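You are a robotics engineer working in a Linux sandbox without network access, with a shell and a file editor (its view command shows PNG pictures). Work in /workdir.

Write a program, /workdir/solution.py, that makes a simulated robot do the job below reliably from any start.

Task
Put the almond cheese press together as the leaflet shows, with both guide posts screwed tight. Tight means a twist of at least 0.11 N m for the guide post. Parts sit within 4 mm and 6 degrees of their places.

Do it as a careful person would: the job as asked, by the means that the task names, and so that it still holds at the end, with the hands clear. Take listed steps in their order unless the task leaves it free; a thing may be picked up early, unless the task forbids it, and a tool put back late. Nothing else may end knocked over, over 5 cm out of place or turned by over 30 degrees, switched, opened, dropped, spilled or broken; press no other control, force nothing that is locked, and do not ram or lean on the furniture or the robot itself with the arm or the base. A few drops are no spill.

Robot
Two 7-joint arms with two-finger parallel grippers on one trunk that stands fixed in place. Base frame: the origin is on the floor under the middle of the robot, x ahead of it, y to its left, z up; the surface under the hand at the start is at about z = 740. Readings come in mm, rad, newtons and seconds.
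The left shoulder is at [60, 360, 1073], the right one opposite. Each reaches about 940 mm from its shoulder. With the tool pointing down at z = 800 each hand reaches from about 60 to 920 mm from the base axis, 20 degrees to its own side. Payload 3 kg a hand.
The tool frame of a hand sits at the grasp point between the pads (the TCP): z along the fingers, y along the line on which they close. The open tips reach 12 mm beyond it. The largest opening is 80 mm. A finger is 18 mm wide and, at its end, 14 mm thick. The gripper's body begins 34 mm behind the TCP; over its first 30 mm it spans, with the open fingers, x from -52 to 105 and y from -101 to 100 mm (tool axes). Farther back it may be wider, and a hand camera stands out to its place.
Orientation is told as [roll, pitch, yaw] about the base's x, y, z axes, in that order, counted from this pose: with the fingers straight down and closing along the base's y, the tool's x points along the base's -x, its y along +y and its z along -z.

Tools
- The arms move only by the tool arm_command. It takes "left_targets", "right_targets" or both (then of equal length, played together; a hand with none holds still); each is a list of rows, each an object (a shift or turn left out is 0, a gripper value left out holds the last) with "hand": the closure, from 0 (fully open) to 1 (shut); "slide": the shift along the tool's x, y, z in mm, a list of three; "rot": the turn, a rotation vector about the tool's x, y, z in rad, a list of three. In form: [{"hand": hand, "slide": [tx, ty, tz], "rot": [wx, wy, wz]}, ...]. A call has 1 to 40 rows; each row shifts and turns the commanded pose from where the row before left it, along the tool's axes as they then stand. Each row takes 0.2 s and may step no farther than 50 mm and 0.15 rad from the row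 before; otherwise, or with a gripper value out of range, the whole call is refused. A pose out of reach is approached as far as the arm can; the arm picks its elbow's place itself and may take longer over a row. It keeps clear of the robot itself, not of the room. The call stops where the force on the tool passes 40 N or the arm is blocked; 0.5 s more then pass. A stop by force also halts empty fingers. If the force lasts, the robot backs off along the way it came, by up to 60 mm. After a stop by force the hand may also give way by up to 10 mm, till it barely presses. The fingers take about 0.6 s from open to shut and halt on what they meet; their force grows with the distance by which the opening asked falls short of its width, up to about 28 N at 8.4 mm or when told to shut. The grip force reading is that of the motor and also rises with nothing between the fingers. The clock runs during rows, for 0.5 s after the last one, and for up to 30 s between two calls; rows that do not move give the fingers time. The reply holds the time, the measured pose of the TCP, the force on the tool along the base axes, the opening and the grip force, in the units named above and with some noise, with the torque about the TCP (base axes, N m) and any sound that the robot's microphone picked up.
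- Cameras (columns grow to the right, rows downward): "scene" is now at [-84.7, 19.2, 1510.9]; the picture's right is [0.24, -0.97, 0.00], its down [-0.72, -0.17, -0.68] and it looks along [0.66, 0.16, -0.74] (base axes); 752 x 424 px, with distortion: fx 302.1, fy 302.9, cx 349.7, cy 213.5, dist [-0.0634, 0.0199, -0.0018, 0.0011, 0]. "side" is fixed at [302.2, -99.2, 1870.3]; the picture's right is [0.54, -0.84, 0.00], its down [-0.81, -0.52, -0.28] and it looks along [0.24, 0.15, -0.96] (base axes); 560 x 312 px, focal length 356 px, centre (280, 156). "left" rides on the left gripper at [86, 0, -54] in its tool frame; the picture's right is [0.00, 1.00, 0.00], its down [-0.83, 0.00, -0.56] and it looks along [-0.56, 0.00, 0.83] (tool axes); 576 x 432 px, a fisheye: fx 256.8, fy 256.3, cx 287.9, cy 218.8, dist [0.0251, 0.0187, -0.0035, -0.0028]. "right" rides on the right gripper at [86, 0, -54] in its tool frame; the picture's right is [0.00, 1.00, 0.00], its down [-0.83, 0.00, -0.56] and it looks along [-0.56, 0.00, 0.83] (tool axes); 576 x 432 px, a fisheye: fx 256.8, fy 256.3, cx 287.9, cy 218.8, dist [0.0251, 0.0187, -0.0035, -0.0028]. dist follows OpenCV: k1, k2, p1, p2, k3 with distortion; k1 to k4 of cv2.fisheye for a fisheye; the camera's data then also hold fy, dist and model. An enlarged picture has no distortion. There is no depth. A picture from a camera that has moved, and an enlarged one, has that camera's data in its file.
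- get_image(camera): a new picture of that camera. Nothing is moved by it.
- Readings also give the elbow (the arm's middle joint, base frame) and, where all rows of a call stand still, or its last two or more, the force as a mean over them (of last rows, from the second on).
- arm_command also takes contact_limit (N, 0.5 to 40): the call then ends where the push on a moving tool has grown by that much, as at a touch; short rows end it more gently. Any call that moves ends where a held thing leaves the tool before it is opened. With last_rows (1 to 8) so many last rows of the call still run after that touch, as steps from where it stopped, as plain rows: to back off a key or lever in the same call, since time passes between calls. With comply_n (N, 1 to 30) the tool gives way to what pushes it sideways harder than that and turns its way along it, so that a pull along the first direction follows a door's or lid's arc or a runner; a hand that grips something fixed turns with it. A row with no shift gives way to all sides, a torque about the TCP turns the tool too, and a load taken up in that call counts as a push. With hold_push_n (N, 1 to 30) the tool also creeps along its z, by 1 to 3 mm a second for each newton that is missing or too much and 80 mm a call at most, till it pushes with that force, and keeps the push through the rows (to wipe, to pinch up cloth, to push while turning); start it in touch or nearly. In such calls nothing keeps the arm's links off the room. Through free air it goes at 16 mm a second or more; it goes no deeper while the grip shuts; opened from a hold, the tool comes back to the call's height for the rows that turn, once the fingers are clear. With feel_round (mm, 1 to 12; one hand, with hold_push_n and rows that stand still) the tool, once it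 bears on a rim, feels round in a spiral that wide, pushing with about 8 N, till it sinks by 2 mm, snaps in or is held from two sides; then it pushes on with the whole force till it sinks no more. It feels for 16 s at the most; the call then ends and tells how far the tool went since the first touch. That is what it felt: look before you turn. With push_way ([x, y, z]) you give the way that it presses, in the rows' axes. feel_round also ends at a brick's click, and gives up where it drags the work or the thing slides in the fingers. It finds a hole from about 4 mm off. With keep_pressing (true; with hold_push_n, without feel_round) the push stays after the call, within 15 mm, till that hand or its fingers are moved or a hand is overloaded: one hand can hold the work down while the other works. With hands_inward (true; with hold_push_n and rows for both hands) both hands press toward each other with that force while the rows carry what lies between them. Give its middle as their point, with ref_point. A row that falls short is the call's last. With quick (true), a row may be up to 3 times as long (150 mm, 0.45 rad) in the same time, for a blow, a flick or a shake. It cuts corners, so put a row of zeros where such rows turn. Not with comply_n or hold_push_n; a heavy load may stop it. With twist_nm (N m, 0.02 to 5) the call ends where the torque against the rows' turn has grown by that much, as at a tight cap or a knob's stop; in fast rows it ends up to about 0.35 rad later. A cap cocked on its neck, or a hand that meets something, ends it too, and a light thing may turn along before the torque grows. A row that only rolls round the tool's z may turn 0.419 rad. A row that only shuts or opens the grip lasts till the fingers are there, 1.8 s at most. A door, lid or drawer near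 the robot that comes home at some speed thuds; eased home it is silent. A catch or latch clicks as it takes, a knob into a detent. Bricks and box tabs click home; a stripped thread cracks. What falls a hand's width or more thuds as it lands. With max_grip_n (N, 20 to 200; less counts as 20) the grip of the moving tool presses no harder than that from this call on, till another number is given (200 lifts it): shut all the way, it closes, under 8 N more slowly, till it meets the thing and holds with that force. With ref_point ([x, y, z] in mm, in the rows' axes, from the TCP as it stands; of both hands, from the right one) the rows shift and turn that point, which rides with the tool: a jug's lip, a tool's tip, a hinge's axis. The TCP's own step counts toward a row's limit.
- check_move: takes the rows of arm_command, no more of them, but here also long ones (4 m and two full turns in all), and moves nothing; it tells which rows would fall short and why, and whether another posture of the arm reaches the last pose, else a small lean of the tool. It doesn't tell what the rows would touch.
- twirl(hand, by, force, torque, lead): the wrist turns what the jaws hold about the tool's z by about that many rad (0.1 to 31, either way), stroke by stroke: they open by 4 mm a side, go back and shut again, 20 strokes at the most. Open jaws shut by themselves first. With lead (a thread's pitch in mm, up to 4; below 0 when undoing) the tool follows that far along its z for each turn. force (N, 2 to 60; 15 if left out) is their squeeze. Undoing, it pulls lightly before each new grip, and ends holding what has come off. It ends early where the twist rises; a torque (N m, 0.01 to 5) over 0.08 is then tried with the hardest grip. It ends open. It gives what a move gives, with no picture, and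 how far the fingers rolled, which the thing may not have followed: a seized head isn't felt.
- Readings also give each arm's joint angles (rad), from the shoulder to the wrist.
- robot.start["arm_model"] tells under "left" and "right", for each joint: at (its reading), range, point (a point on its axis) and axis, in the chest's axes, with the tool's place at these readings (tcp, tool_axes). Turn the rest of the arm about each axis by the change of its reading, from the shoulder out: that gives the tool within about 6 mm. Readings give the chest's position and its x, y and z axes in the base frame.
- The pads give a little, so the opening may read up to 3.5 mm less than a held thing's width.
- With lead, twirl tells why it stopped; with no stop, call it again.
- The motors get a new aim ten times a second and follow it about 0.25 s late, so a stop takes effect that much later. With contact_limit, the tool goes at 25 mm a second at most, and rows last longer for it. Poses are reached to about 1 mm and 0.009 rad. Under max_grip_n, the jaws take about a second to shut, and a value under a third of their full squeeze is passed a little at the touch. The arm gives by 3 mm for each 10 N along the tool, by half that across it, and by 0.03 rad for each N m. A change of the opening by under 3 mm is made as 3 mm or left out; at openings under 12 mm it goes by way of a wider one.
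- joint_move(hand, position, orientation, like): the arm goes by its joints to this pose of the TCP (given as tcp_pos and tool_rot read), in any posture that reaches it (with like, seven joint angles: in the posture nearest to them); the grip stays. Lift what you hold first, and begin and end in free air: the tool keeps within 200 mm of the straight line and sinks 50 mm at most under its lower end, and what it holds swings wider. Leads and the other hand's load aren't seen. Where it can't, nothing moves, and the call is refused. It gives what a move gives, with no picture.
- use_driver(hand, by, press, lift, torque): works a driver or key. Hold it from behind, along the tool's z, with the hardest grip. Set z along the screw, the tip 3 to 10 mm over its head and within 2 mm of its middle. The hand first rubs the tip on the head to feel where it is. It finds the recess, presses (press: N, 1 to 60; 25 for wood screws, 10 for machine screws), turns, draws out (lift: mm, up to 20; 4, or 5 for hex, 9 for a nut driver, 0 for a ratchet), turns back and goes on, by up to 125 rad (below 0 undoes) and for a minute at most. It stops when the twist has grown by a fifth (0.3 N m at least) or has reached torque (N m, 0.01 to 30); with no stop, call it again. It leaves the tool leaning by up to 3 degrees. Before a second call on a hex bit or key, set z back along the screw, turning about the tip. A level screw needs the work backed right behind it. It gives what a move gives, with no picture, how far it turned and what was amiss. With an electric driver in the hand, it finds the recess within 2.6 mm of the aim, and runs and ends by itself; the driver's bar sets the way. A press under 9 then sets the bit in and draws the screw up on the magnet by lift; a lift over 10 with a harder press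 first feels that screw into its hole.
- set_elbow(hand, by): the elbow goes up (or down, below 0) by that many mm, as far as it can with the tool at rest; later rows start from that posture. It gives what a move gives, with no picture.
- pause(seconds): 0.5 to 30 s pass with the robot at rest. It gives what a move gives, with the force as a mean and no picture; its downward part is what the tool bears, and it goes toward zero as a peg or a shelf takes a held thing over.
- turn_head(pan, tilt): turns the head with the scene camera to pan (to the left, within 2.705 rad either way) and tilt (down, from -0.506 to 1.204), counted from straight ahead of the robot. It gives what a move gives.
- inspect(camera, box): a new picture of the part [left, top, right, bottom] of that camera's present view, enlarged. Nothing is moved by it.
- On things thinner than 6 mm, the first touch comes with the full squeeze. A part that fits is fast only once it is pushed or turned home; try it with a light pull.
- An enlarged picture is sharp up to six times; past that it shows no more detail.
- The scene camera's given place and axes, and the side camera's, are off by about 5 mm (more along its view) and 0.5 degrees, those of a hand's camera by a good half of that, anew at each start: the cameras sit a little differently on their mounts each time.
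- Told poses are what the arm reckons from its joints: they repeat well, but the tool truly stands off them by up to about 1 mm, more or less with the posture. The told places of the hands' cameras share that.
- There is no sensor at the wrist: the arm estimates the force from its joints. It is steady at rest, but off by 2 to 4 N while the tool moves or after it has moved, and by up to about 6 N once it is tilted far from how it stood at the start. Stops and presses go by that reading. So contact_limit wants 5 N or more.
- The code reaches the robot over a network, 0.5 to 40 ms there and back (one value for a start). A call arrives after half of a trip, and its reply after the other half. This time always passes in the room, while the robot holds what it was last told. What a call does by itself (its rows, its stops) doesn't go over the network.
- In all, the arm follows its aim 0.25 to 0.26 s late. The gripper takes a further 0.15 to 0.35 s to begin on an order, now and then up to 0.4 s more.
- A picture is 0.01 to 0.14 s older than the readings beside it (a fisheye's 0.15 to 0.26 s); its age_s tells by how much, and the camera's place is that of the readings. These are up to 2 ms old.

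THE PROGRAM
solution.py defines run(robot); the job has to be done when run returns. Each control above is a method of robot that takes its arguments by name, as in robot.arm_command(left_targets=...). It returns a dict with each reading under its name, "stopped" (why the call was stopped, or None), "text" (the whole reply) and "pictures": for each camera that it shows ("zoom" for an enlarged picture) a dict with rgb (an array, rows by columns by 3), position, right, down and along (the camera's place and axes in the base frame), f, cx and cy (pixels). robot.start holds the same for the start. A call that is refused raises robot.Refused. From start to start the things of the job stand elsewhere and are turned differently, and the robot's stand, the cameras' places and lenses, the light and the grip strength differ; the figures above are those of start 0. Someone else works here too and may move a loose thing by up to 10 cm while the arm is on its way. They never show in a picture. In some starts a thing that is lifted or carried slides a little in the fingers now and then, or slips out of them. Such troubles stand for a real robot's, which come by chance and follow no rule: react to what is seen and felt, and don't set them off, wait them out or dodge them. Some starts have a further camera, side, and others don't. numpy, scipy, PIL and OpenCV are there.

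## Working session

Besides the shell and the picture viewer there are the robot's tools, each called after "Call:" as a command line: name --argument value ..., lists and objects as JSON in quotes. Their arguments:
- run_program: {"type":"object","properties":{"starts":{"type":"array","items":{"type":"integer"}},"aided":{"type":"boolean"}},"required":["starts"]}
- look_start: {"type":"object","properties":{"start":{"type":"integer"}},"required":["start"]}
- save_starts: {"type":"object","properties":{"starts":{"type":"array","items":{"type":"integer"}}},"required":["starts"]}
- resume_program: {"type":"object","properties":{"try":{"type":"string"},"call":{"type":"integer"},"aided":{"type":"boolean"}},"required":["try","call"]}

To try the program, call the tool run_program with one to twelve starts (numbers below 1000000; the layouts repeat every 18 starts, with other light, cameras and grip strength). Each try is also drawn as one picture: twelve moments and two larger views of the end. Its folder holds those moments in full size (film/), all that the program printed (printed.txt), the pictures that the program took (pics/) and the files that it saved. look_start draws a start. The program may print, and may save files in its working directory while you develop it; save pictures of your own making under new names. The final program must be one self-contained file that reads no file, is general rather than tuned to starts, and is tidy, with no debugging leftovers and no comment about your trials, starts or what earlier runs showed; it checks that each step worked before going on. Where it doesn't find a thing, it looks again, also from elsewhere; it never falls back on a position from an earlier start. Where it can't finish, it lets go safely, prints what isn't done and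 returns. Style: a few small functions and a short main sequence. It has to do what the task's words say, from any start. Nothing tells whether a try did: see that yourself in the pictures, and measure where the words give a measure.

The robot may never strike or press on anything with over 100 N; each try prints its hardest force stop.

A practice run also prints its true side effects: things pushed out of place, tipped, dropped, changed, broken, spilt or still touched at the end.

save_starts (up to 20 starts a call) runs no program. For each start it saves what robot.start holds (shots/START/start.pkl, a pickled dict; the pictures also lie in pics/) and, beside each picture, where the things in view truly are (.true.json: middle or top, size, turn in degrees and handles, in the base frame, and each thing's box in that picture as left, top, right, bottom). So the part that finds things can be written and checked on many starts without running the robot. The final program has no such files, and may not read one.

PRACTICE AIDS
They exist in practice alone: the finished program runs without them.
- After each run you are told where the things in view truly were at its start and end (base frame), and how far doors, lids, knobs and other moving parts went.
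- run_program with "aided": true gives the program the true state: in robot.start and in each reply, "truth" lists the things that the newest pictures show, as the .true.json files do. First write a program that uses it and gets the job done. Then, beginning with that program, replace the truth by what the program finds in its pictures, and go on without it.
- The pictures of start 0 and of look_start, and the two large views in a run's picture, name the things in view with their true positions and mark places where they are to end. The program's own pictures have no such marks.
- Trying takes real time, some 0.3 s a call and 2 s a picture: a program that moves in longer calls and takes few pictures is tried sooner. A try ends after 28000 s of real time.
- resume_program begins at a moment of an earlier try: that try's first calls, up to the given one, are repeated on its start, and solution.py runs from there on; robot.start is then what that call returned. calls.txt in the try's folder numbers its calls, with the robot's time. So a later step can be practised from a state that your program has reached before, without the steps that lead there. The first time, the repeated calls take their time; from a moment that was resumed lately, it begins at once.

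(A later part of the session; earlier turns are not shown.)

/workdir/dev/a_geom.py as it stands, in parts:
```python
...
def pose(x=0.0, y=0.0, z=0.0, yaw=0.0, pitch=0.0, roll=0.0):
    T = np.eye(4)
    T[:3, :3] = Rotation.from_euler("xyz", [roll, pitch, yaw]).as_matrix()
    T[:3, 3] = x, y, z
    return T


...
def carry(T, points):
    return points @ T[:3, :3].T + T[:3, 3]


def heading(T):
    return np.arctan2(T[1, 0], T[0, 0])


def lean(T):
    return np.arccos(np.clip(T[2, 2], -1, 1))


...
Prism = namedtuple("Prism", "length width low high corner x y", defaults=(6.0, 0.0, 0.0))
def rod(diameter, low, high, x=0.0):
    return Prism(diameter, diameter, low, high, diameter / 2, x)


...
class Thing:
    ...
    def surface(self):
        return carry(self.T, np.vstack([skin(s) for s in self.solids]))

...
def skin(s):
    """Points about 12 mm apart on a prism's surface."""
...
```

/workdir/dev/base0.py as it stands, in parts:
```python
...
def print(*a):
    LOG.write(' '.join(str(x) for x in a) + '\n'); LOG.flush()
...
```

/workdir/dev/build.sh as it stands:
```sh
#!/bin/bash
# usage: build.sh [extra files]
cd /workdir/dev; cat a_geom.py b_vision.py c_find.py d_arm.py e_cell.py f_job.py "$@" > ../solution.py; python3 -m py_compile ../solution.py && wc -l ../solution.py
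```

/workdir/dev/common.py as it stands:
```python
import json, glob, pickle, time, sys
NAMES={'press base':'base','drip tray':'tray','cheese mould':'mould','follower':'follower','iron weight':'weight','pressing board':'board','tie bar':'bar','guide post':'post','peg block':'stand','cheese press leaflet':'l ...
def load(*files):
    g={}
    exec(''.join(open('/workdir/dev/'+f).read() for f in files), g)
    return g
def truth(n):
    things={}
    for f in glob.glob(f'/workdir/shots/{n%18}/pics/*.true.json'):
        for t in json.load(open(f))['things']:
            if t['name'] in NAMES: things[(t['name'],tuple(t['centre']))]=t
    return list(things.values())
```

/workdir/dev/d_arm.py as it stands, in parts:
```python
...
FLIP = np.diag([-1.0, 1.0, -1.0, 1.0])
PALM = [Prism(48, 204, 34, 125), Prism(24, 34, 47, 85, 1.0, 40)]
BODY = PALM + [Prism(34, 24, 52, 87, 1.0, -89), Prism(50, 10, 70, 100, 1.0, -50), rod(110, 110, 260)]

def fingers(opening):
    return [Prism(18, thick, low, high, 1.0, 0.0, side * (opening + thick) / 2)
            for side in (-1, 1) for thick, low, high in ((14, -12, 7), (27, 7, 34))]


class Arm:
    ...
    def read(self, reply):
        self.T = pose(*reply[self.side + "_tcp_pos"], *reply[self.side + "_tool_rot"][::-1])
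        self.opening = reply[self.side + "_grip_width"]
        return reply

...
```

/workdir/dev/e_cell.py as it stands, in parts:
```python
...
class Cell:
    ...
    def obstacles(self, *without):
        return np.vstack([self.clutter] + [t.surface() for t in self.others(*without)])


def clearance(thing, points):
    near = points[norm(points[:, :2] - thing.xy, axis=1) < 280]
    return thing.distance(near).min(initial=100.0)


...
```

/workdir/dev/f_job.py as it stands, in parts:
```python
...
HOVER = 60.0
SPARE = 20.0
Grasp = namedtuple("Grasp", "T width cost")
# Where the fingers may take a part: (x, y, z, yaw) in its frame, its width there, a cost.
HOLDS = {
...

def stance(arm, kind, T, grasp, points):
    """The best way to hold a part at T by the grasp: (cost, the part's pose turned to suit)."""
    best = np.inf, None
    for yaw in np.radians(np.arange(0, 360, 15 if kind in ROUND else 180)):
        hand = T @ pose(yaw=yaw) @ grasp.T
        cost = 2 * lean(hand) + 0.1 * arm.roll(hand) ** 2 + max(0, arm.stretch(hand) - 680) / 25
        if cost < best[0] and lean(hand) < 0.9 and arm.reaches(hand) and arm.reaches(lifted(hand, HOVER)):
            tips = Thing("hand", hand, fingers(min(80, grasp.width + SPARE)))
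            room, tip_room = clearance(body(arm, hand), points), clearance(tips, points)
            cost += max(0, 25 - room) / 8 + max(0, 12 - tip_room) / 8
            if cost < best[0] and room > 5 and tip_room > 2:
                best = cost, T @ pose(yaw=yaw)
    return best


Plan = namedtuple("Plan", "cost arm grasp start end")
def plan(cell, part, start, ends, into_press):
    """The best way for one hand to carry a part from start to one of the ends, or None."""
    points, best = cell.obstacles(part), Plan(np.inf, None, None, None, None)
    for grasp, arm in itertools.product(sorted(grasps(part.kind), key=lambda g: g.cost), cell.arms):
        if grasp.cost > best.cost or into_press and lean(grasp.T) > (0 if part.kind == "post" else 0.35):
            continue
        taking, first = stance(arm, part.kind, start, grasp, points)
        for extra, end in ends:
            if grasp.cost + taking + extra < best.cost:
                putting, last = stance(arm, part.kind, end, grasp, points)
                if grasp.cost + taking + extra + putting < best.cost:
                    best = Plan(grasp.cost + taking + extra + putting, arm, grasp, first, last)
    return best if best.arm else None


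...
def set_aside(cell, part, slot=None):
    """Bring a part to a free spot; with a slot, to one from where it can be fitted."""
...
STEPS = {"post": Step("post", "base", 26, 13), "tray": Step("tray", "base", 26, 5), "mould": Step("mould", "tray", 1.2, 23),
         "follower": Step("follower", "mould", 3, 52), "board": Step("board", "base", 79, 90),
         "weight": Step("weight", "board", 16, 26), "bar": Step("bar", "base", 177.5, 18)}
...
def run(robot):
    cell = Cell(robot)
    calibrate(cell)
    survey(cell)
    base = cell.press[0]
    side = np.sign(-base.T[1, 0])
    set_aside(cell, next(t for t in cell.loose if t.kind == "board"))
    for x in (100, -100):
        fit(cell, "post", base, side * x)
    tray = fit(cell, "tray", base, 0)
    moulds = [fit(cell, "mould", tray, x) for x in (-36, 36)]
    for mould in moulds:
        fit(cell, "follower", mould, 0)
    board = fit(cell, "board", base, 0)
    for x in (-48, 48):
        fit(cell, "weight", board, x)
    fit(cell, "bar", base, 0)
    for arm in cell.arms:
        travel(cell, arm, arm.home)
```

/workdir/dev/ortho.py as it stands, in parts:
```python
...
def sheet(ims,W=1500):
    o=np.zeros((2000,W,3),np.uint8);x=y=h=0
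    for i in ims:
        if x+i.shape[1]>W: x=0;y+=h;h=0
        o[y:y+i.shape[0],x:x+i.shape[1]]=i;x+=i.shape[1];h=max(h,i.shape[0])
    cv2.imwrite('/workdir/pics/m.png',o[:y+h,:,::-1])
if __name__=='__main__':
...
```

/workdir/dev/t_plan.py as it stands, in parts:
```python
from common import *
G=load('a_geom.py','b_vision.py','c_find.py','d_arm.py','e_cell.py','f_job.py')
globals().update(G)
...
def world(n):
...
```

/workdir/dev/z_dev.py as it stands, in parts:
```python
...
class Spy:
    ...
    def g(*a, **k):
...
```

```bash
cd /workdir/dev; python3 - <<'E'
s=open('d_arm.py').read()
s=s.replace("PALM = [Prism(48, 204, 34, 125)","PALM = [Prism(48, 204, 34, 145)").replace("rod(110, 110, 260)","rod(92, 100, 260)")
open('d_arm.py','w').write(s)
s=open('f_job.py').read()
s=s.replace('''    points, best = cell.obstacles(part), Plan(np.inf, None, None, None, None)
''','''    points, best = cell.obstacles(part), Plan(np.inf, None, None, None, None)
    crowd = np.vstack([points, carry(cell.press[0].T, skin(ENVELOPE))]) if into_press else points
''').replace("stance(arm, part.kind, start, grasp, points)","stance(arm, part.kind, start, grasp, crowd)")
s=s.replace('''SPARE = 20.0
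''','''SPARE = 20.0
ENVELOPE = Prism(222, 58, 26, 195, 20.0)
''')
s=s.replace('''    set_aside(cell, next(t for t in cell.loose if t.kind == "board"))
''','''    for kind in ("board", "bar"):
        part, slot = next(t for t in cell.loose if t.kind == kind), base.T @ pose(z=STEPS[kind].height)
        if not plan(cell, part, part.T, [(0, slot)], True):
            set_aside(cell, part, slot)
''')
open('f_job.py','w').write(s)
E
export OMP_NUM_THREADS=1; (python3 t_plan.py 0 > /tmp/o0 2>&1 & python3 t_plan.py 1 > /tmp/o1 2>&1; wait); cat /tmp/o0 /tmp/o1 | sed 's/ p0.00//g; s/ x0//g'; ./build.sh z_dev.py
```

```text
0 2s boa[l c2.1] @350,-175 pos[l c0.0] pos[l c0.0] tra[l c2.1] mou[r c2.7] mou[r c2.6] fol[l c2.1] fol[r c2.1] boa[l x24 c3.5] wei[r c2.8] wei[r p0.15 c4.6] bar[r c0.0]
2 2s boa[l p-0.15 x48 c3.6] @425,250 pos[l c0.0] pos[l c0.0] tra[l c1.9] mou[l c2.7] mou[r c2.7] fol[l c2.1] fol[r c2.1] boa[l x24 c3.5] wei[r p-0.30 c4.8] wei[r c2.2] bar[l c0.0]
4 2s boa[l x48 c2.2] @350,-200 pos[l c0.0] pos[l c0.0] tra[l c1.8] mou[l c2.8] mou[l c2.7] fol[l c2.1] fol[r c2.7] boa[l x24 c3.4] wei[r p0.30 c5.6] wei[r c2.4] bar[l c0.1]
6 2s boa[l p-0.15 x48 c3.8] @350,25 pos[l c0.2] pos[l c0.0] tra[r c2.6] mou[r c2.7] mou[l c2.7] fol[r c2.1] fol[r p-0.30 c4.6] boa[l x24 c3.5] wei[r p-0.15 c4.2] wei[r c2.2] FAIL Trouble('no hand can get at the bar')
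8 2s boa[l x48 c1.8] @375,-100 pos[l c0.1] pos[l c0.0] tra[l c2.1] mou[l c2.7] mou[r c2.7] fol[r c2.5] fol[r p0.30 c4.3] boa[r x24 c3.5] wei[r c2.2] wei[r c2.8] bar[l c0.2]
10 3s boa[l x48 c4.0] @525,25 pos[l c0.0] pos[l c0.0] tra[l c1.9] mou[l c2.7] mou[l c2.7] fol[r p-0.30 c3.7] fol[r c2.2] boa[l x24 c3.4] wei[l c2.2] wei[r c2.2] bar[l c0.0]
12 1s boa[l x48 c2.5] @375,75 FAIL Trouble('no hand can get at the bar')
14 7s boa[l p-0.15 x48 c3.7] @450,-200 pos[l c0.0] pos[l c0.0] tra[l c1.8] mou[l c2.7] mou[l c2.7] fol[l c2.1] fol[l p-0.15 c3.5] boa[l x24 c3.4] wei[r c2.6] @500,50 wei[l c2.2] wei[r p0.60 c8.5] @500,50 wei[l c2.6] bar[l c0.1]
16 8s pos[l c0.1] pos[l c0.0] tra[l c1.9] mou[l p0.15 c3.1] mou[r p-0.30 c6.2] @500,0 mou[l c2.7] fol[l c2.1] fol[r p-0.30 c6.5] boa[l x48 c5.0] @475,-25 boa[l x24 c3.4] wei[l c2.9] wei[r c3.0] bar[l c0.2]
1 10s pos[l c0.0] pos[l c0.0] tra[l c1.9] mou[l c2.7] mou[r c2.7] fol[r p-0.15 c3.0] fol[r p0.75 c9.4] @375,50 fol[r c2.1] boa[l x48 c7.2] @350,-25 boa[l x24 c3.5] wei[l c2.2] wei[r c2.2] bar[l c0.0]
3 2s boa[r p-0.15 x48 c3.8] @350,250 bar[r c5.4] @350,-50 pos[l c0.0] pos[l c0.0] tra[l c1.9] mou[l c2.7] mou[r c2.7] fol[l c2.1] fol[r p-0.30 c4.7] boa[r x24 c3.5] wei[r c2.2] wei[r c2.7] bar[r c0.0]
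5 2s boa[r x48 c2.1] @400,225 bar[r p0.15 c7.7] @500,75 pos[l c0.0] pos[l c0.0] tra[l c1.9] mou[l c2.7] mou[r c2.6] fol[l c2.1] fol[r c2.1] boa[r x24 c3.4] wei[r c3.7] wei[r c2.8] bar[r c2.4]
7 7s boa[l p0.30 x48 c4.6] @400,50 pos[l c0.0] pos[l c0.0] tra[l c1.9] mou[l p0.30 c4.4] mou[l p-0.15 c3.0] fol[r p0.75 c9.5] @500,225 fol[l c2.1] fol[l c2.5] boa[l x24 c3.4] wei[r c2.9] @450,50 wei[l c2.2] wei[r c3.2] @450,50 wei[l c2.7] bar[l c0.1]
9 0s FAIL Trouble('no hand can get at the bar')
11 2s boa[l p-0.15 x48 c3.6] @400,-125 bar[r c3.3] @350,200 pos[l c0.0] pos[l c0.0] tra[l c1.9] mou[r p-0.30 c3.4] mou[r p0.15 c2.9] fol[l c2.1] fol[r c2.3] boa[l x24 c3.4] wei[r p-0.15 c4.7] wei[r p0.15 c3.7] bar[r p-0.15 c1.4]
13 4s boa[l x48 c2.0] @375,25 pos[l c0.1] pos[l c0.0] tra[l c2.0] mou[l c2.7] mou[l c2.7] fol[l c2.1] fol[r p0.30 c4.6] boa[l x24 c3.4] wei[r p0.60 c8.3] @475,0 wei[l c2.1] wei[r c3.1] bar[l c0.0]
15 4s boa[l x48 c2.5] @350,-100 pos[l c0.0] pos[l c0.0] tra[l c2.0] mou[l c2.6] mou[l p-0.15 c2.9] fol[l c2.1] fol[r p0.30 c5.8] boa[l x24 c3.4] wei[r p-0.15 c4.8] @550,-25 wei[l c2.2] wei[r p0.15 c5.1] bar[l c0.1]
17 2s boa[l x48 c1.9] @375,-100 pos[l c0.0] pos[l c0.0] tra[l c2.0] mou[l c2.6] mou[r c2.9] fol[l p0.15 c3.0] fol[r c2.2] boa[l x24 c3.4] wei[r p-0.30 c5.0] wei[r c2.2] bar[l c0.2]
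1063 ../solution.py
```

```bash
cd /workdir/dev; cat > t_lay.py <<'E'
from t_plan import *
ims=[]
for n in map(int,sys.argv[1:]):
    c=world(n); im=np.zeros((400,520,3),np.uint8)
    for t in c.press+c.loose:
        for p in t.surface():
            cv2.circle(im,(int((600-p[1])/2),int((1060-p[0])/2)),1,(255,255-int(min(p[2]-740,80)*3),80),-1)
    cv2.putText(im,str(n),(5,20),0,0.7,(255,255,255),2); ims.append(im)
    b=c.press[0]; bar=[t for t in c.loose if t.kind=='bar'][0]; print(n,'bar in base frame',(inv(b.T)@bar.T)[:2,3].round(),np.degrees(heading(inv(b.T)@bar.T)).round())
cv2.imwrite('/workdir/pics/m.png',np.hstack(ims))
E
python3 t_lay.py 6 9 12
```

```text
6 bar in base frame [ -19. -140.] -8.0
9 bar in base frame [-28. -97.] -3.0
12 bar in base frame [ 56. -99.] -2.0
```

View /workdir/pics/m.png

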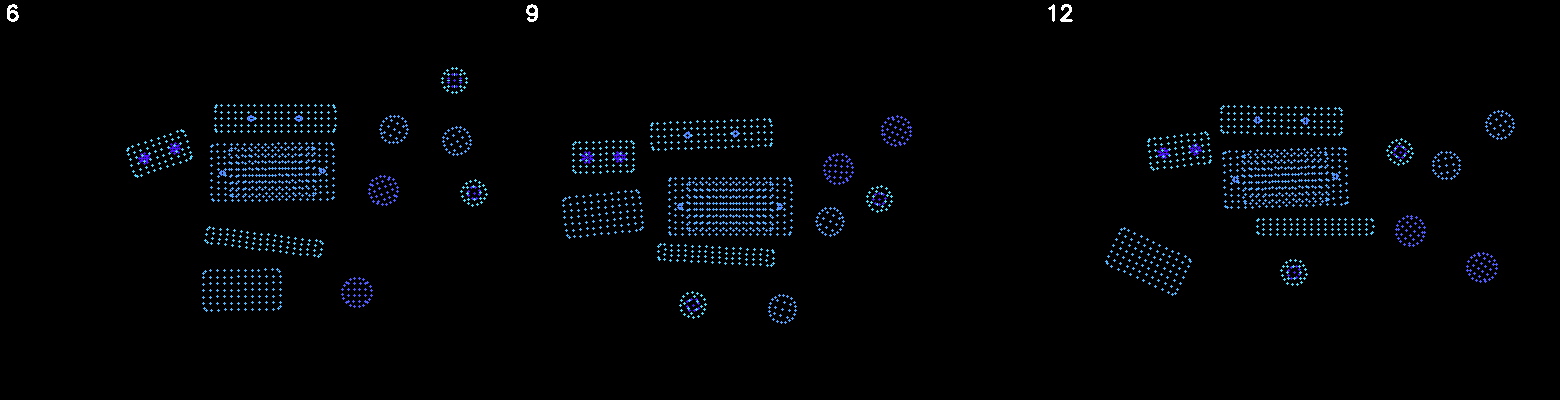

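```bash
cd /workdir/dev; python3 - <<'E'
s=open('d_arm.py').read()
s=s.replace("((14, -12, 7), (27, 7, 34))","((14, -12, 9), (20, 9, 16), (27, 16, 34))")
open('d_arm.py','w').write(s)
s=open('f_job.py').read()
s=s.replace("SPARE = 20.0","SPARE = 14.0").replace("Prism(222, 58, 26, 195, 20.0)","Prism(222, 80, 26, 195, 20.0)")
a=s.index('Grasp = namedtuple'); b=s.index('def stance')
s=s[:a]+'''Grasp = namedtuple("Grasp", "T width cost fitting")
# Where the fingers may take a part: (x, y, z, yaw) in its frame, its width there, a cost,
# and how far the hand may lean when it fits the part that way (None: only to set it aside).
HOLDS = {
    "post": [((0, 0, 143, 0), 20, 0, 0.0)],
    "tray": [((0, y, 22, 0), 1, 0, 0.3) for y in (-38.7, 38.7)],
    "mould": [((0, 0, 42, 0), 58, 0, 0.3)],
    "follower": [((0, 0, 70, 0), 24, 0, 0.3)],
    "board": [((x, 0, 16, 0), 52, abs(x) / 30, 0.3) for x in (-24, -12, 0, 12, 24)]
    + [((48, 0, 33, yaw), 10, 1, None) for yaw in np.radians([-120, -105, -90, -75, -60, 60, 75, 90, 105, 120])],
    "weight": [((0, 0, 19, 0), 54, 0, 0.3)],
    "bar": [((0, 0, 16, 0), 30, 0, 0.3)] + [((x, 0, 16, 0), 30, abs(x) / 30, None) for x in (-60, -30, 30, 60)],
}


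@lru_cache(None)
def grasps(kind):
    points = Thing(kind, np.eye(4)).surface()
    options = [Grasp(pose(*place, pitch), width, cost + 3 * abs(pitch), most is not None and abs(pitch) <= most)
               for place, width, cost, most in HOLDS[kind] for pitch in (0, 0.15, -0.15, 0.3, -0.3, 0.45, 0.6, 0.75)]
    return [g for g in options if clearance(Thing("hand", g.T, BODY), points) > 4]


'''+s[b:]
s=s.replace('into_press and lean(grasp.T) > (0 if part.kind == "post" else 0.35)','into_press and not grasp.fitting')
open('f_job.py','w').write(s)
E
export OMP_NUM_THREADS=1; (python3 t_plan.py 0 > /tmp/o0 2>&1 & python3 t_plan.py 1 > /tmp/o1 2>&1; wait); cat /tmp/o0 /tmp/o1 | sed 's/ p0.00//g; s/ x0//g; s/ c[0-3]\..//g'; ./build.sh z_dev.py
```

```text
0 2s boa[l] @350,-175 pos[l] pos[l] tra[l] mou[r] mou[r] fol[l] fol[r] boa[l x24] wei[r] wei[r p0.15 c4.7] bar[r]
2 1s boa[l p-0.15 x48] @425,250 pos[l] pos[l] tra[l] mou[l] mou[r] fol[l] fol[r] boa[l x24] wei[r p-0.15 c5.4] wei[r] bar[l]
4 2s boa[l x48] @350,-200 pos[l] pos[l] tra[l] mou[l p0.15] mou[l] fol[l] fol[r] boa[l x24] wei[r p0.30 c5.6] wei[r] bar[l]
6 1s boa[l p-0.15 x48] @350,25 bar[l] @550,325 pos[l] pos[l] tra[r] mou[r] mou[l] fol[r] fol[r p-0.30 c4.6] boa[l x24] wei[r p-0.15 c4.2] wei[r] bar[l]
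8 2s boa[l x48] @375,-100 pos[l] pos[l] tra[l] mou[l] mou[r] fol[r] fol[r p0.30 c4.3] boa[r x24] wei[r] wei[r] bar[l]
10 3s boa[l x48 c4.7] @525,0 pos[l] pos[l] tra[l] mou[l] mou[l] fol[r p-0.30] fol[r] boa[l x24 c4.4] wei[l] wei[r] bar[l]
12 2s boa[l x48] @375,75 bar[l x60 c6.4] @425,-125 pos[l] pos[l] tra[l] mou[l] mou[l p-0.15] fol[l] fol[r] boa[l x24] wei[r p-0.30 c4.9] wei[r] bar[l]
14 7s boa[l p-0.15 x48] @450,-200 pos[l] pos[l] tra[l] mou[l] mou[l] fol[l] fol[l p-0.15] boa[l x24] wei[r] @500,50 wei[l] wei[r p0.60 c8.6] @500,50 wei[l] bar[l]
16 4s boa[l] @450,-75 pos[l] pos[l] tra[l] mou[l p0.30] mou[r p-0.30 c7.0] @475,325 mou[l] fol[l] fol[r p-0.30 c6.5] boa[l x24] wei[l] wei[r] bar[l]
1 6s boa[l x48] @350,75 pos[l] pos[l] tra[l] mou[l] mou[r] fol[r p-0.15] fol[r p0.75 c9.5] @550,-100 fol[r] boa[l x24] wei[l] wei[r] bar[l]
3 2s boa[r p-0.15 x48] @350,250 bar[r c5.4] @350,-50 pos[l] pos[l] tra[l] mou[l] mou[r] fol[l] fol[r p-0.30 c4.7] boa[r x24] wei[r] wei[r] bar[r]
5 2s boa[r x48] @400,225 bar[r x30 c7.1] @500,75 pos[l] pos[l] tra[l] mou[l] mou[r] fol[l] fol[r] boa[r x24] wei[r] wei[r] bar[r]
7 8s boa[l p0.30 x48 c4.6] @400,50 pos[l] pos[l] tra[l] mou[l p0.30 c5.2] mou[l p-0.15] fol[r p0.75 c9.5] @500,225 fol[l] fol[l] boa[l x24] wei[r] @450,50 wei[l] wei[r] @450,50 wei[l] bar[l]
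9 2s boa[l] @475,-150 bar[l p0.30 x60 c8.2] @350,-150 pos[l] pos[l] tra[l] mou[r p-0.30] mou[r] fol[l] fol[r] boa[l x24] wei[l p0.15] wei[r] bar[l]
11 2s boa[l p-0.15 x48] @400,-125 bar[r] @350,200 pos[l] pos[l] tra[l] mou[r p-0.30] mou[r p0.15] fol[l] fol[r] boa[l x24] wei[r p-0.15 c4.7] wei[r p0.15] bar[r p-0.15]
13 4s boa[l x48] @375,25 pos[l] pos[l] tra[l] mou[l] mou[l] fol[l] fol[r p0.30 c4.6] boa[l x24] wei[r p0.60 c8.4] @475,0 wei[l] wei[r] bar[l]
15 4s boa[l x48] @350,-100 pos[l] pos[l] tra[l] mou[l] mou[l p-0.15] fol[l] fol[r p0.30 c5.8] boa[l x24] wei[r p-0.15 c4.9] @550,-25 wei[l] wei[r p0.15 c5.1] bar[l]
17 2s boa[l x48] @375,-100 pos[l] pos[l] tra[l] mou[l] mou[r] fol[l] fol[r] boa[l x24] wei[r p-0.30 c5.0] wei[r] bar[l]
1064 ../solution.py
```

Call:
run_program --starts '[0,1]' --aided true

```text
start 0: the program ran to its end; ended at 417 s after 152 calls; force stops 0; side effects: press tray is still touched; picture: runs/008_start0/film.png
truly, at the start (base frame, mm): press base middle [638.0, 63.0, 759.0], turned -77.0 degrees; drip tray middle [465.0, 455.0, 752.0], turned -114.0 degrees; cheese mould middle [604.0, -254.0, 767.0], turned -11.0 degrees; follower middle [527.0, -140.0, 777.0], turned 106.0 degrees; iron weight middle [752.0, -123.0, 755.0], turned -111.0 degrees; cheese mould middle [738.0, -231.0, 767.0], turned 41.0 degrees; follower middle [457.0, -13.0, 777.0], turned -167.0 degrees; iron weight middle [863.0, -240.0, 755.0], turned 145.0 degrees; pressing board middle [771.0, 67.0, 761.0], turned -88.0 degrees; tie bar middle [454.0, 147.0, 748.0], turned -109.0 degrees; guide post middle [626.0, 397.0, 838.0], turned -89.0 degrees; guide post middle [626.0, 333.0, 838.0], turned -89.0 degrees; peg block middle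 [626.0, 365.0, 754.0], turned -89.0 degrees; carrying knob middle [633.0, 530.0, 792.0], turned -90.0 degrees; yellow stick lid middle [593.0, 630.0, 804.0], turned 0.0 degrees; teal stick lid middle [551.0, 630.0, 804.0], turned 0.0 degrees
truly, at the end (base frame, mm): press base middle [656.0, 77.0, 759.0], turned -70.0 degrees; drip tray middle [641.0, 66.0, 809.0], turned -80.0 degrees; cheese mould middle [604.0, -254.0, 767.0], turned -11.0 degrees; follower middle [527.0, -140.0, 777.0], turned 106.0 degrees; iron weight middle [752.0, -123.0, 755.0], turned -111.0 degrees; cheese mould middle [738.0, -231.0, 767.0], turned 41.0 degrees; follower middle [457.0, -13.0, 777.0], turned -167.0 degrees; iron weight middle [863.0, -240.0, 755.0], turned 145.0 degrees; pressing board middle [350.0, -175.0, 761.0], turned -90.0 degrees; tie bar middle [454.0, 147.0, 748.0], turned -109.0 degrees; guide post middle [621.0, 170.0, 851.0], turned -97.0 degrees; guide post middle [691.0, -17.0, 851.0], turned -99.0 degrees; peg block middle [626.0, 365.0, 754.0], turned -89.0 degrees; cheese press leaflet middle [931.0, 144.0, 873.0], turned -89.0 degrees
 f(*a, **k)
  File "solution.py", line 920, in fit
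    insert(cell, way, support, step.depth)
    ~~~~~~^^^^^^^^^^^^^^^^^^^^^^^^^^^^^^^^
  File "solution.py", line 1022, in g
    return f(*a, **k)
  File "solution.py", line 893, in insert
    sight(cell, arm, support, lifted(way.end @ inv(arm.hold), depth + 25))
    ~~~~~^^^^^^^^^^^^^^^^^^^^^^^^^^^^^^^^^^^^^^^^^^^^^^^^^^^^^^^^^^^^^^^^^
  File "solution.py", line 1022, in g
    return f(*a, **k)
  File "solution.py", line 878, in sight
    raise Trouble(f"the {support.kind} is not where it was")
<run_path>.Trouble: the base is not where it was

real 608 s cpu 28 s

start 1: the program ran to its end; ended at 631 s after 337 calls; force stops 0; side effects: press board is still touched; picture: runs/008_start1/film.png
truly, at the start (base frame, mm): press base middle [654.0, 126.0, 759.0], turned -85.0 degrees; drip tray middle [449.0, 379.0, 752.0], turned 0.0 degrees; cheese mould middle [438.0, -95.0, 767.0], turned 32.0 degrees; follower middle [926.0, -193.0, 777.0], turned -93.0 degrees; iron weight middle [490.0, 7.0, 755.0], turned 155.0 degrees; cheese mould middle [606.0, -78.0, 767.0], turned -162.0 degrees; follower middle [701.0, -225.0, 777.0], turned 148.0 degrees; iron weight middle [719.0, -67.0, 755.0], turned 102.0 degrees; pressing board middle [774.0, 147.0, 761.0], turned -90.0 degrees; tie bar middle [479.0, 175.0, 748.0], turned -59.0 degrees; guide post middle [685.0, 429.0, 838.0], turned -80.0 degrees; guide post middle [696.0, 366.0, 838.0], turned -80.0 degrees; peg block middle [690.0, 397.0, 754.0], turned -80.0 degrees; cheese press leaflet middle [920.0, 140.0, 873.0], turned -89.0 degrees; carrying knob middle [633.0, 580.0, 792.0], turned -90.0 degrees
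truly, at the end (base frame, mm): press base middle [651.0, 124.0, 759.0], turned -85.0 degrees; drip tray middle [651.0, 123.0, 778.0], turned -85.0 degrees; cheese mould middle [655.0, 85.0, 797.0], turned 22.0 degrees; follower middle [656.0, 86.0, 811.0], turned -178.0 degrees; iron weight middle [490.0, 7.0, 755.0], turned 155.0 degrees; cheese mould middle [648.0, 160.0, 797.0], turned -142.0 degrees; follower middle [648.0, 161.0, 811.0], turned -132.0 degrees; iron weight middle [719.0, -67.0, 755.0], turned 102.0 degrees; pressing board middle [728.0, 178.0, 958.0], turned -85.0 degrees; tie bar middle [479.0, 175.0, 748.0], turned -59.0 degrees; guide post middle [643.0, 224.0, 851.0], turned -99.0 degrees; guide post middle [660.0, 25.0, 851.0], turned -95.0 degrees; cheese press leaflet middle [920.0, 140.0, 873.0], turned -89.0 degrees; peg block middle [690.0, 397.0, 754.0], turned -80.0 degrees
 f(*a, **k)
  File "solution.py", line 920, in fit
    insert(cell, way, support, step.depth)
    ~~~~~~^^^^^^^^^^^^^^^^^^^^^^^^^^^^^^^^
  File "solution.py", line 1022, in g
    return f(*a, **k)
  File "solution.py", line 893, in insert
    sight(cell, arm, support, lifted(way.end @ inv(arm.hold), depth + 25))
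    ~~~~~^^^^^^^^^^^^^^^^^^^^^^^^^^^^^^^^^^^^^^^^^^^^^^^^^^^^^^^^^^^^^^^^^
  File "solution.py", line 1022, in g
    return f(*a, **k)
  File "solution.py", line 878, in sight
    raise Trouble(f"the {support.kind} is not where it was")
<run_path>.Trouble: the base is not where it was

real 944 s cpu 38 s
```

```bash
cd /workdir; cut -c1-260 runs/008_start0/log.txt | head -150
```

```text
> calibrate 
  #1 t3 arm_c l 14  [330.4, 710.2, 1099.9] [0.002, 0.003, 0.599] F [0.9, -2.9, -1.5] w 79.9 0.2 
     TEXT left joints allow a turn about the tool's z of: [4.189, -2.443]
  #2 t4 arm_c r 2  [494.8, -187.8, 1080.2] [0.0, -0.002, 0.0] F [1.4, -1.8, -0.7] w 79.9 0.1 
     TEXT right joints allow a turn about the tool's z of: [1.745, -4.014]
  #3 t8 arm_c r 16  [330.0, -709.6, 1099.7] [-0.002, 0.004, -0.597] F [1.5, -0.6, -0.7] w 79.9 0.2 
     TEXT right joints allow a turn about the tool's z of: [2.269, -4.189]
  #4 turn_head {'pan': 0.12, 'tilt': 0.82} t: 9.2 left_tcp_pos: [330.2, 710.3, 1099.8] left_tool_rot: [0.003, 0.002, 0.599] left_contact_force:
  #5 get_image {'camera': 'scene'} pic 1
  #6 inspect {'camera': 'scene', 'box': [305, 132, 544, 322]} pic 2
  #7 inspect {'camera': 'scene', 'box': [154, 126, 383, 305]} pic 3
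  > calibrate_hand  right base(647.1 67.0 740.3 | 1.793 0.000 0.000)
    #8 t21 arm_c r 21  [528.2, -21.0, 1080.9] [-0.007, -0.002, 0.628] F [1.2, 0.4, 0.0] w 79.9 0.0 
       TEXT right joints allow a turn about the tool's z of: [1.92, -3.665]
    #9 t22 arm_c r 1  [526.4, -21.6, 1079.9] [0.005, 0.0, 0.627] F [1.6, 0.0, -0.3] w 79.9 0.0 
       TEXT right joints allow a turn about the tool's z of: [1.92, -3.665]
       TEXT right joints allow a turn about the tool's z of: [1.92, -3.665]
    #11 inspect {'camera': 'right', 'box': [182, 122, 394, 279]} pic 4
    #12 t25 arm_c r 12  [551.4, 182.0, 979.6] [0.004, -0.002, -0.878] F [2.8, -0.2, -0.2] w 79.9 0.1 
       TEXT right joints allow a turn about the tool's z of: [0.349, -5.76]
       TEXT right joints allow a turn about the tool's z of: [0.349, -5.76]
    #14 inspect {'camera': 'right', 'box': [192, 113, 407, 331]} pic 5
    #15 t28 arm_c r 7  [497.8, 77.4, 1040.4] [0.005, 0.005, -0.066] F [3.1, 0.6, 0.1] w 79.9 0.1 
       TEXT right joints allow a turn about the tool's z of: [1.222, -5.061]
       TEXT right joints allow a turn about the tool's z of: [1.222, -5.061]
    #17 inspect {'camera': 'right', 'box': [171, 138, 394, 290]} pic 6
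    #18 t31 arm_c r 6  [526.1, -22.0, 970.3] [0.0, 0.002, 0.627] F [1.1, 0.7, -0.6] w 79.9 0.0 
       TEXT right joints allow a turn about the tool's z of: [2.094, -4.189]
       TEXT right joints allow a turn about the tool's z of: [2.094, -4.189]
    #20 inspect {'camera': 'right', 'box': [163, 147, 417, 323]} pic 7
    #21 t34 arm_c r 6  [611.1, -77.7, 1040.6] [-0.002, 0.004, 1.334] F [0.8, 0.2, -0.4] w 79.9 0.0 
       TEXT right joints allow a turn about the tool's z of: [2.967, -2.793]
       TEXT right joints allow a turn about the tool's z of: [2.967, -2.793]
    #23 inspect {'camera': 'right', 'box': [181, 103, 374, 306]} pic 8
    #24 t36 arm_c r 7  [726.1, -59.3, 981.4] [-0.002, 0.003, 2.136] F [0.9, -0.2, -0.6] w 79.9 0.0 
       TEXT right joints allow a turn about the tool's z of: [4.014, -2.269]
       TEXT right joints allow a turn about the tool's z of: [4.014, -2.269]
    #26 inspect {'camera': 'right', 'box': [202, 115, 401, 331]} pic 9
    fit1 base(642.8 65.8 738.1 | 1.789 0.000 0.000) d [0.30 -1.14 -2.17 | 0.0000 0.0000 0.0018] q 0.75 like 0.73 TRUE [638.0, 63.0] z[740.0, 779.0] yaw -77.0 tilt 0 err [4.77 2.79]
    fit2 base(639.2 63.4 738.1 | 1.790 0.000 0.000) d [-1.57 4.04 -0.02 | 0.0000 0.0000 0.0008] q 0.77 like 0.73 TRUE [638.0, 63.0] z[740.0, 779.0] yaw -77.0 tilt 0 err [1.16 0.38]
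  > calibrate_hand  left base(639.2 63.4 738.1 | 1.790 0.000 0.000)
    #27 t44 arm_c r 23  [331.6, -709.5, 1101.2] [-0.002, 0.002, -0.597] F [0.9, -0.7, 0.3] w 79.9 0.0 
       TEXT right joints allow a turn about the tool's z of: [2.443, -4.189]
    #28 t48 arm_c l 18  [506.8, 131.6, 1079.9] [0.005, 0.002, -0.47] F [-1.5, -0.6, -0.6] w 79.9 0.1 
       TEXT left joints allow a turn about the tool's z of: [3.665, -2.094]
       TEXT left joints allow a turn about the tool's z of: [3.665, -2.094]
    #30 inspect {'camera': 'left', 'box': [186, 105, 394, 285]} pic 10
    #31 t51 arm_c l 12  [698.3, 200.6, 981.0] [-0.003, 0.0, -1.984] F [-0.9, -1.7, -1.3] w 79.9 0.1 
       TEXT left joints allow a turn about the tool's z of: [2.094, -4.363]
       TEXT left joints allow a turn about the tool's z of: [2.094, -4.363]
    #33 inspect {'camera': 'left', 'box': [163, 114, 392, 329]} pic 11
    #34 t54 arm_c l 7  [580.9, 201.4, 1038.6] [-0.002, -0.007, -1.169] F [0.8, -1.2, -1.2] w 79.9 0.1 
       TEXT left joints allow a turn about the tool's z of: [2.618, -2.793]
       TEXT left joints allow a turn about the tool's z of: [2.618, -2.793]
    #36 inspect {'camera': 'left', 'box': [221, 105, 377, 301]} pic 12
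    #37 t57 arm_c l 6  [505.7, 132.3, 969.5] [0.01, -0.002, -0.469] F [0.9, -0.7, -0.7] w 79.9 0.1 
       TEXT left joints allow a turn about the tool's z of: [3.665, -1.92]
       TEXT left joints allow a turn about the tool's z of: [3.665, -1.92]
    #39 inspect {'camera': 'left', 'box': [167, 125, 417, 330]} pic 13
    #40 t59 arm_c l 6  [493.6, 29.8, 1040.5] [-0.004, 0.0, 0.236] F [0.7, -1.9, -2.8] w 79.9 0.1 
       TEXT left joints allow a turn about the tool's z of: [4.538, -1.047]
       TEXT left joints allow a turn about the tool's z of: [4.538, -1.047]
    #42 inspect {'camera': 'left', 'box': [177, 157, 400, 274]} pic 14
    #43 t62 arm_c l 7  [561.6, -65.1, 979.0] [0.005, -0.005, 1.026] F [-1.3, 0.0, -0.4] w 79.9 0.1 
       TEXT left joints allow a turn about the tool's z of: [5.934, -0.349]
       TEXT left joints allow a turn about the tool's z of: [5.934, -0.349]
    #45 inspect {'camera': 'left', 'box': [159, 118, 399, 326]} pic 15
    fit3 base(637.9 63.8 737.2 | 1.788 0.000 0.000) d [0.26 -0.59 -0.95 | 0.0000 0.0000 0.0042] q 0.87 like 0.74 TRUE [638.0, 63.0] z[740.0, 779.0] yaw -77.0 tilt 0 err [-0.12  0.76]
    fit4 base(639.1 63.0 737.2 | 1.792 0.000 0.000) d [-1.00 -0.99 0.03 | 0.0000 0.0000 0.0042] q 0.81 like 0.74 TRUE [638.0, 63.0] z[740.0, 779.0] yaw -77.0 tilt 0 err [1.06 0.  ]
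  fit5 base(639.1 63.0 737.2 | 1.792 0.000 0.000) d [0.00 0.00 0.00 | 0.0000 0.0000 -0.0000] q 0.81 like 0.69 TRUE [638.0, 63.0] z[740.0, 779.0] yaw -77.0 tilt 0 err [1.06 0.  ]
corr ['[1.22 -1.18 1.21 | -0.0048 -0.0021 -0.0033]', '[-0.18 -0.84 -4.20 | 0.0057 0.0007 0.0012]', '[1.87 -0.70 -0.64 | -0.0085 0.0015 0.0017]']
> survey 
  #46 t69 arm_c l 24  [330.1, 710.0, 1097.2] [-0.005, 0.003, 0.6] F [0.7, -2.6, -0.8] w 79.9 0.1 
     TEXT left joints allow a turn about the tool's z of: [4.189, -2.269]
  #47 t70 arm_c l 1  [330.1, 710.2, 1100.1] [-0.002, 0.002, 0.602] F [0.4, -1.7, -2.0] w 79.9 0.1 
     TEXT left joints allow a turn about the tool's z of: [4.189, -2.269]
  #48 get_image {'camera': 'scene'} pic 16
  #49 inspect {'camera': 'scene', 'box': [305, 132, 544, 322]} pic 17
  #50 inspect {'camera': 'scene', 'box': [154, 126, 383, 305]} pic 18
    base(639.1 63.0 737.2 | 1.792 0.000 0.000) TRUE [638.0, 63.0] z[740.0, 779.0] yaw -77.0 tilt 0 err [1.06 0.  ]
    leaflet(832.4 143.3 742.5 | -1.562 0.000 1.047) 
    board(768.5 66.6 739.3 | 1.606 0.000 0.000) TRUE [771.0, 67.0] z[740.0, 782.0] yaw -88.0 tilt 0 err [-2.5  -0.37]
    bar(454.1 146.7 738.9 | 1.233 0.000 0.000) TRUE [454.0, 147.0] z[740.0, 756.0] yaw -109.0 tilt 0 err [ 0.13 -0.27]
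    stand(624.0 363.3 739.3 | 1.574 0.000 0.000) 
    post(622.4 394.2 753.5 | 1.574 0.000 0.000) TRUE [626.0, 397.0] z[754.0, 923.0] yaw -89.0 tilt 0 err [-3.6  -2.79]
    post(623.5 331.1 753.5 | 1.574 0.000 0.000) TRUE [626.0, 333.0] z[754.0, 923.0] yaw -89.0 tilt 0 err [-2.46 -1.94]
    tray(462.8 451.9 740.7 | 1.143 0.000 0.000) TRUE [465.0, 455.0] z[740.0, 764.0] yaw -114.0 tilt 0 err [-2.19 -3.07]
    mould(737.0 -230.9 740.0 | 0.000 0.000 0.000) TRUE [738.0, -231.0] z[740.0, 795.0] yaw 41.0 tilt 0 err [-0.99  0.14]
    mould(604.5 -253.6 740.1 | 0.000 0.000 0.000) TRUE [604.0, -254.0] z[740.0, 795.0] yaw -11.0 tilt 0 err [0.54 0.42]
    follower(457.1 -12.1 739.6 | 0.000 0.000 0.000) TRUE [457.0, -13.0] z[740.0, 815.0] yaw -167.0 tilt 0 err [0.13 0.94]
    follower(526.7 -138.9 739.5 | 0.000 0.000 0.000) TRUE [527.0, -140.0] z[740.0, 815.0] yaw 106.0 tilt 0 err [-0.34  1.13]
    weight(750.0 -122.1 739.8 | 0.000 0.000 0.000) TRUE [752.0, -123.0] z[740.0, 771.0] yaw -111.0 tilt 0 err [-2.03  0.92]
    weight(859.7 -239.3 739.8 | 0.000 0.000 0.000) TRUE [863.0, -240.0] z[740.0, 771.0] yaw 145.0 tilt 0 err [-3.31  0.74]
> set_aside  board(768.5 66.6 739.3 | 1.606 0.000 0.000) (639.1 63.0 816.2 | 1.792 0.000 0.000)
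  > take  board(768.5 66.6 739.3 | 1.606 0.000 0.000) Plan(2.15 left g(48.0 0.0 33.0 | -2.094 0.000 0.000) w10 from (768.5 66.6 739.3 | 1.606 0.000 0.000) to (350.0 -175.0 740.0 | 1.571 0.000 0.000))
    #51 t87 arm_c l 1  [330.3, 710.2, 1100.4] [0.004, 0.0, 0.602] F [-0.9, -1.5, -1.8] w 24.5 0.0 
       TEXT left joints allow a turn about the tool's z of: [4.189, -2.269]
    #52 t92 arm_c l 22  [764.7, 113.8, 893.7] [0.0, 0.004, -0.489] F [-1.0, -1.2, -0.1] w 24.5 0.0 
       TEXT left joints allow a turn about the tool's z of: [3.84, -2.443]
    #53 t93 arm_c l 1  [767.3, 113.4, 891.7] [-0.002, 0.002, -0.489] F [-1.8, -1.3, -0.7] w 24.5 0.2 
       TEXT left joints allow a turn about the tool's z of: [3.84, -2.443]
    #54 t94 arm_c l 2  [766.8, 115.0, 832.3] [0.004, -0.006, -0.489] F [-0.1, -1.6, 0.7] w 24.5 0.0 
       TEXT left joints allow a turn about the tool's z of: [3.84, -2.443]
    > glance  left board(768.5 66.6 739.3 | 1.606 0.000 0.000)
         TEXT left joints allow a turn about the tool's z of: [3.84, -2.443]
      #56 get_image {'camera': 'left'} pic 19
      fit6 board(771.8 67.3 736.8 | 1.607 0.000 0.000) d [-0.88 -1.73 -2.60 | 0.0000 0.0000 0.0059] q 0.94 like 0.78 TRUE [771.0, 67.0] z[740.0, 782.0] yaw -88.0 tilt 0 err [0.76 0.3 ]
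      fit7 leaflet(834.0 142.8 741.8 | -1.561 0.000 1.047) d [-1.03 -0.52 -0.47 | 0.0000 -0.0078 -0.0045] q 0.97 like 0.00 
    #57 t96 arm_c l 1  [770.2, 115.4, 829.4] [-0.002, 0.002, -0.489] F [-1.7, -1.2, 0.0] w 24.5 0.1 
       TEXT left joints allow a turn about the tool's z of: [3.84, -2.443]
    #58 t101 arm_c l 20 {'contact_limit': 7} [770.6, 115.6, 769.6] [0.001, -0.004, -0.482] F [-0.8, -1.7, -0.5] w 24.5 0.1 
       TEXT left joints allow a turn about the tool's z of: [3.84, -2.443]
    #59 t102 arm_c l 1  [770.5, 115.6, 769.4] [0.001, -0.004, -0.482] F [-0.7, -1.8, -0.4] w 9.7 27.9 
       TEXT left joints allow a turn about the tool's z of: [3.84, -2.443]
    #60 t103 arm_c l 4  [769.9, 115.8, 799.1] [0.003, -0.002, -0.482] F [0.2, -1.4, -2.5] w 9.7 28.5 
       TEXT left joints allow a turn about the tool's z of: [3.84, -2.443]
    > check_hold left 10
         TEXT left joints allow a turn about the tool's z of: [3.84, -2.443]
      #62 inspect {'camera': 'left', 'box': [110, 137, 466, 386]} pic 20
      fit8 board(771.8 68.0 766.4 | 1.612 -0.007 0.008) d [0.90 0.19 0.40 | -0.0059 0.0032 0.0043] q 0.69 like 0.59 TRUE [771.0, 68.0] z[769.0, 812.0] yaw -88.0 tilt 0 err [0.81 0.01]
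    hold (23.6 -41.5 -32.9 | 2.094 -0.005 0.011)
  > set_down  Plan(2.15 left g(48.0 0.0 33.0 | -2.094 0.000 0.000) w10 from (768.5 66.6 739.3 | 1.606 0.000 0.000) to (350.0 -175.0 740.0 | 1.571 0.000 0.000))
    #63 t105 arm_c l 3  [769.9, 115.3, 873.1] [0.003, -0.002, -0.482] F [-0.5, -1.1, -2.6] w 9.7 28.3 
       TEXT left joints allow a turn about the tool's z of: [3.84, -2.443]
    #64 t109 arm_c l 14  [350.1, -125.3, 872.5] [-0.002, -0.011, -0.525] F [0.9, -1.5, -3.0] w 9.7 28.0 
       TEXT left joints allow a turn about the tool's z of: [4.887, -2.269]
    #65 t110 arm_c l 3  [349.8, -128.4, 798.3] [-0.002, -0.012, -0.525] F [-0.8, -1.8, -2.7] w 9.7 27.9 
       TEXT left joints allow a turn about the tool's z of: [4.887, -2.269]
    > check_hold left 10
         TEXT left joints allow a turn about the tool's z of: [4.887, -2.269]
      #67 inspect {'camera': 'left', 'box': [110, 139, 466, 387]} pic 21
      fit9 board(350.1 -175.5 765.4 | 1.572 0.002 -0.009) d [0.94 -0.35 -0.33 | -0.0103 0.0001 0.0031] q 0.79 like 0.64 TRUE [349.0, -176.0] z[769.0, 811.0] yaw -90.0 tilt 0 err [1.11 0.51]
    hold (23.8 -40.8 -33.1 | 2.097 -0.005 -0.000)
    #68 t113 arm_c l 9 {'contact_limit': 7} [350.3, -127.3, 772.2] [-0.002, -0.011, -0.525] F [-0.1, -1.1, -0.7] w 9.7 28.1 
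       TEXT left joints allow a turn about the tool's z of: [4.887, -2.269]
    > release left 10
      #69 t114 arm_c l 1  [350.3, -127.4, 772.2] [-0.002, -0.011, -0.525] F [0.2, -1.6, 0.3] w 23.8 0.0 
         TEXT left joints allow a turn about the tool's z of: [4.887, -2.269]
      #70 t115 arm_c l 2  [350.5, -127.2, 832.2] [-0.002, -0.005, -0.525] F [-0.3, -2.3, -4.1] w 23.8 0.1 
         TEXT left joints allow a turn about the tool's z of: [4.887, -2.269]
    > glance  left board(350.7 -174.8 739.4 | 1.572 0.002 -0.009)
         TEXT left joints allow a turn about the tool's z of: [4.887, -2.269]
      #72 get_image {'camera': 'left'} pic 22
      fit10 board(350.2 -174.5 736.8 | 1.570 0.002 -0.009) d [-1.25 -0.96 -2.57 | -0.0000 -0.0000 0.0039] q 0.93 like 0.76 TRUE [350.0, -175.0] z[740.0, 782.0] yaw -90.0 tilt 0 err [0.19 0.45]
      fit11 bar(453.2 145.5 737.7 | 1.232 0.000 0.000) d [0.96 -1.88 -1.20 | 0.0000 0.0000 -0.0114] q 0.97 like 0.67 TRUE [454.0, 147.0] z[740.0, 756.0] yaw -109.0 tilt 0 err [-0.78 -1.46]
      fit12 follower(458.6 -12.0 736.7 | 0.000 0.000 0.000) d [4.51 1.51 -2.88 | 0.0000 0.0000 0.0000] q 0.80 like 0.69 TRUE [457.0, -13.0] z[740.0, 815.0] yaw -167.0 tilt 0 err [1.64 0.95]
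      fit13 follower(523.0 -139.6 739.6 | 0.000 0.000 0.000) d [0.84 -0.76 0.16 | 0.0000 0.0000 0.0000] q 0.92 like 0.00 TRUE [527.0, -140.0] z[740.0, 815.0] yaw 106.0 tilt 0 err [-4.    0.37]
> fit  post base(639.1 63.0 737.2 | 1.792 0.000 0.000) -100.0
  > take  post(623.5 331.1 753.5 | 1.574 0.000 0.000) Plan(0.00 left g(0.0 0.0 143.0 | 0.000 0.000 0.000) w20 from (623.5 331.1 753.5 | -1.044 0.000 0.000) to (661.0 -34.6 763.2 | -1.349 0.000 0.000))
    #73 t117 arm_c l 1  [350.5, -127.1, 832.1] [-0.002, -0.004, -0.525] F [-1.2, -1.3, -3.5] w 33.7 0.0 
```

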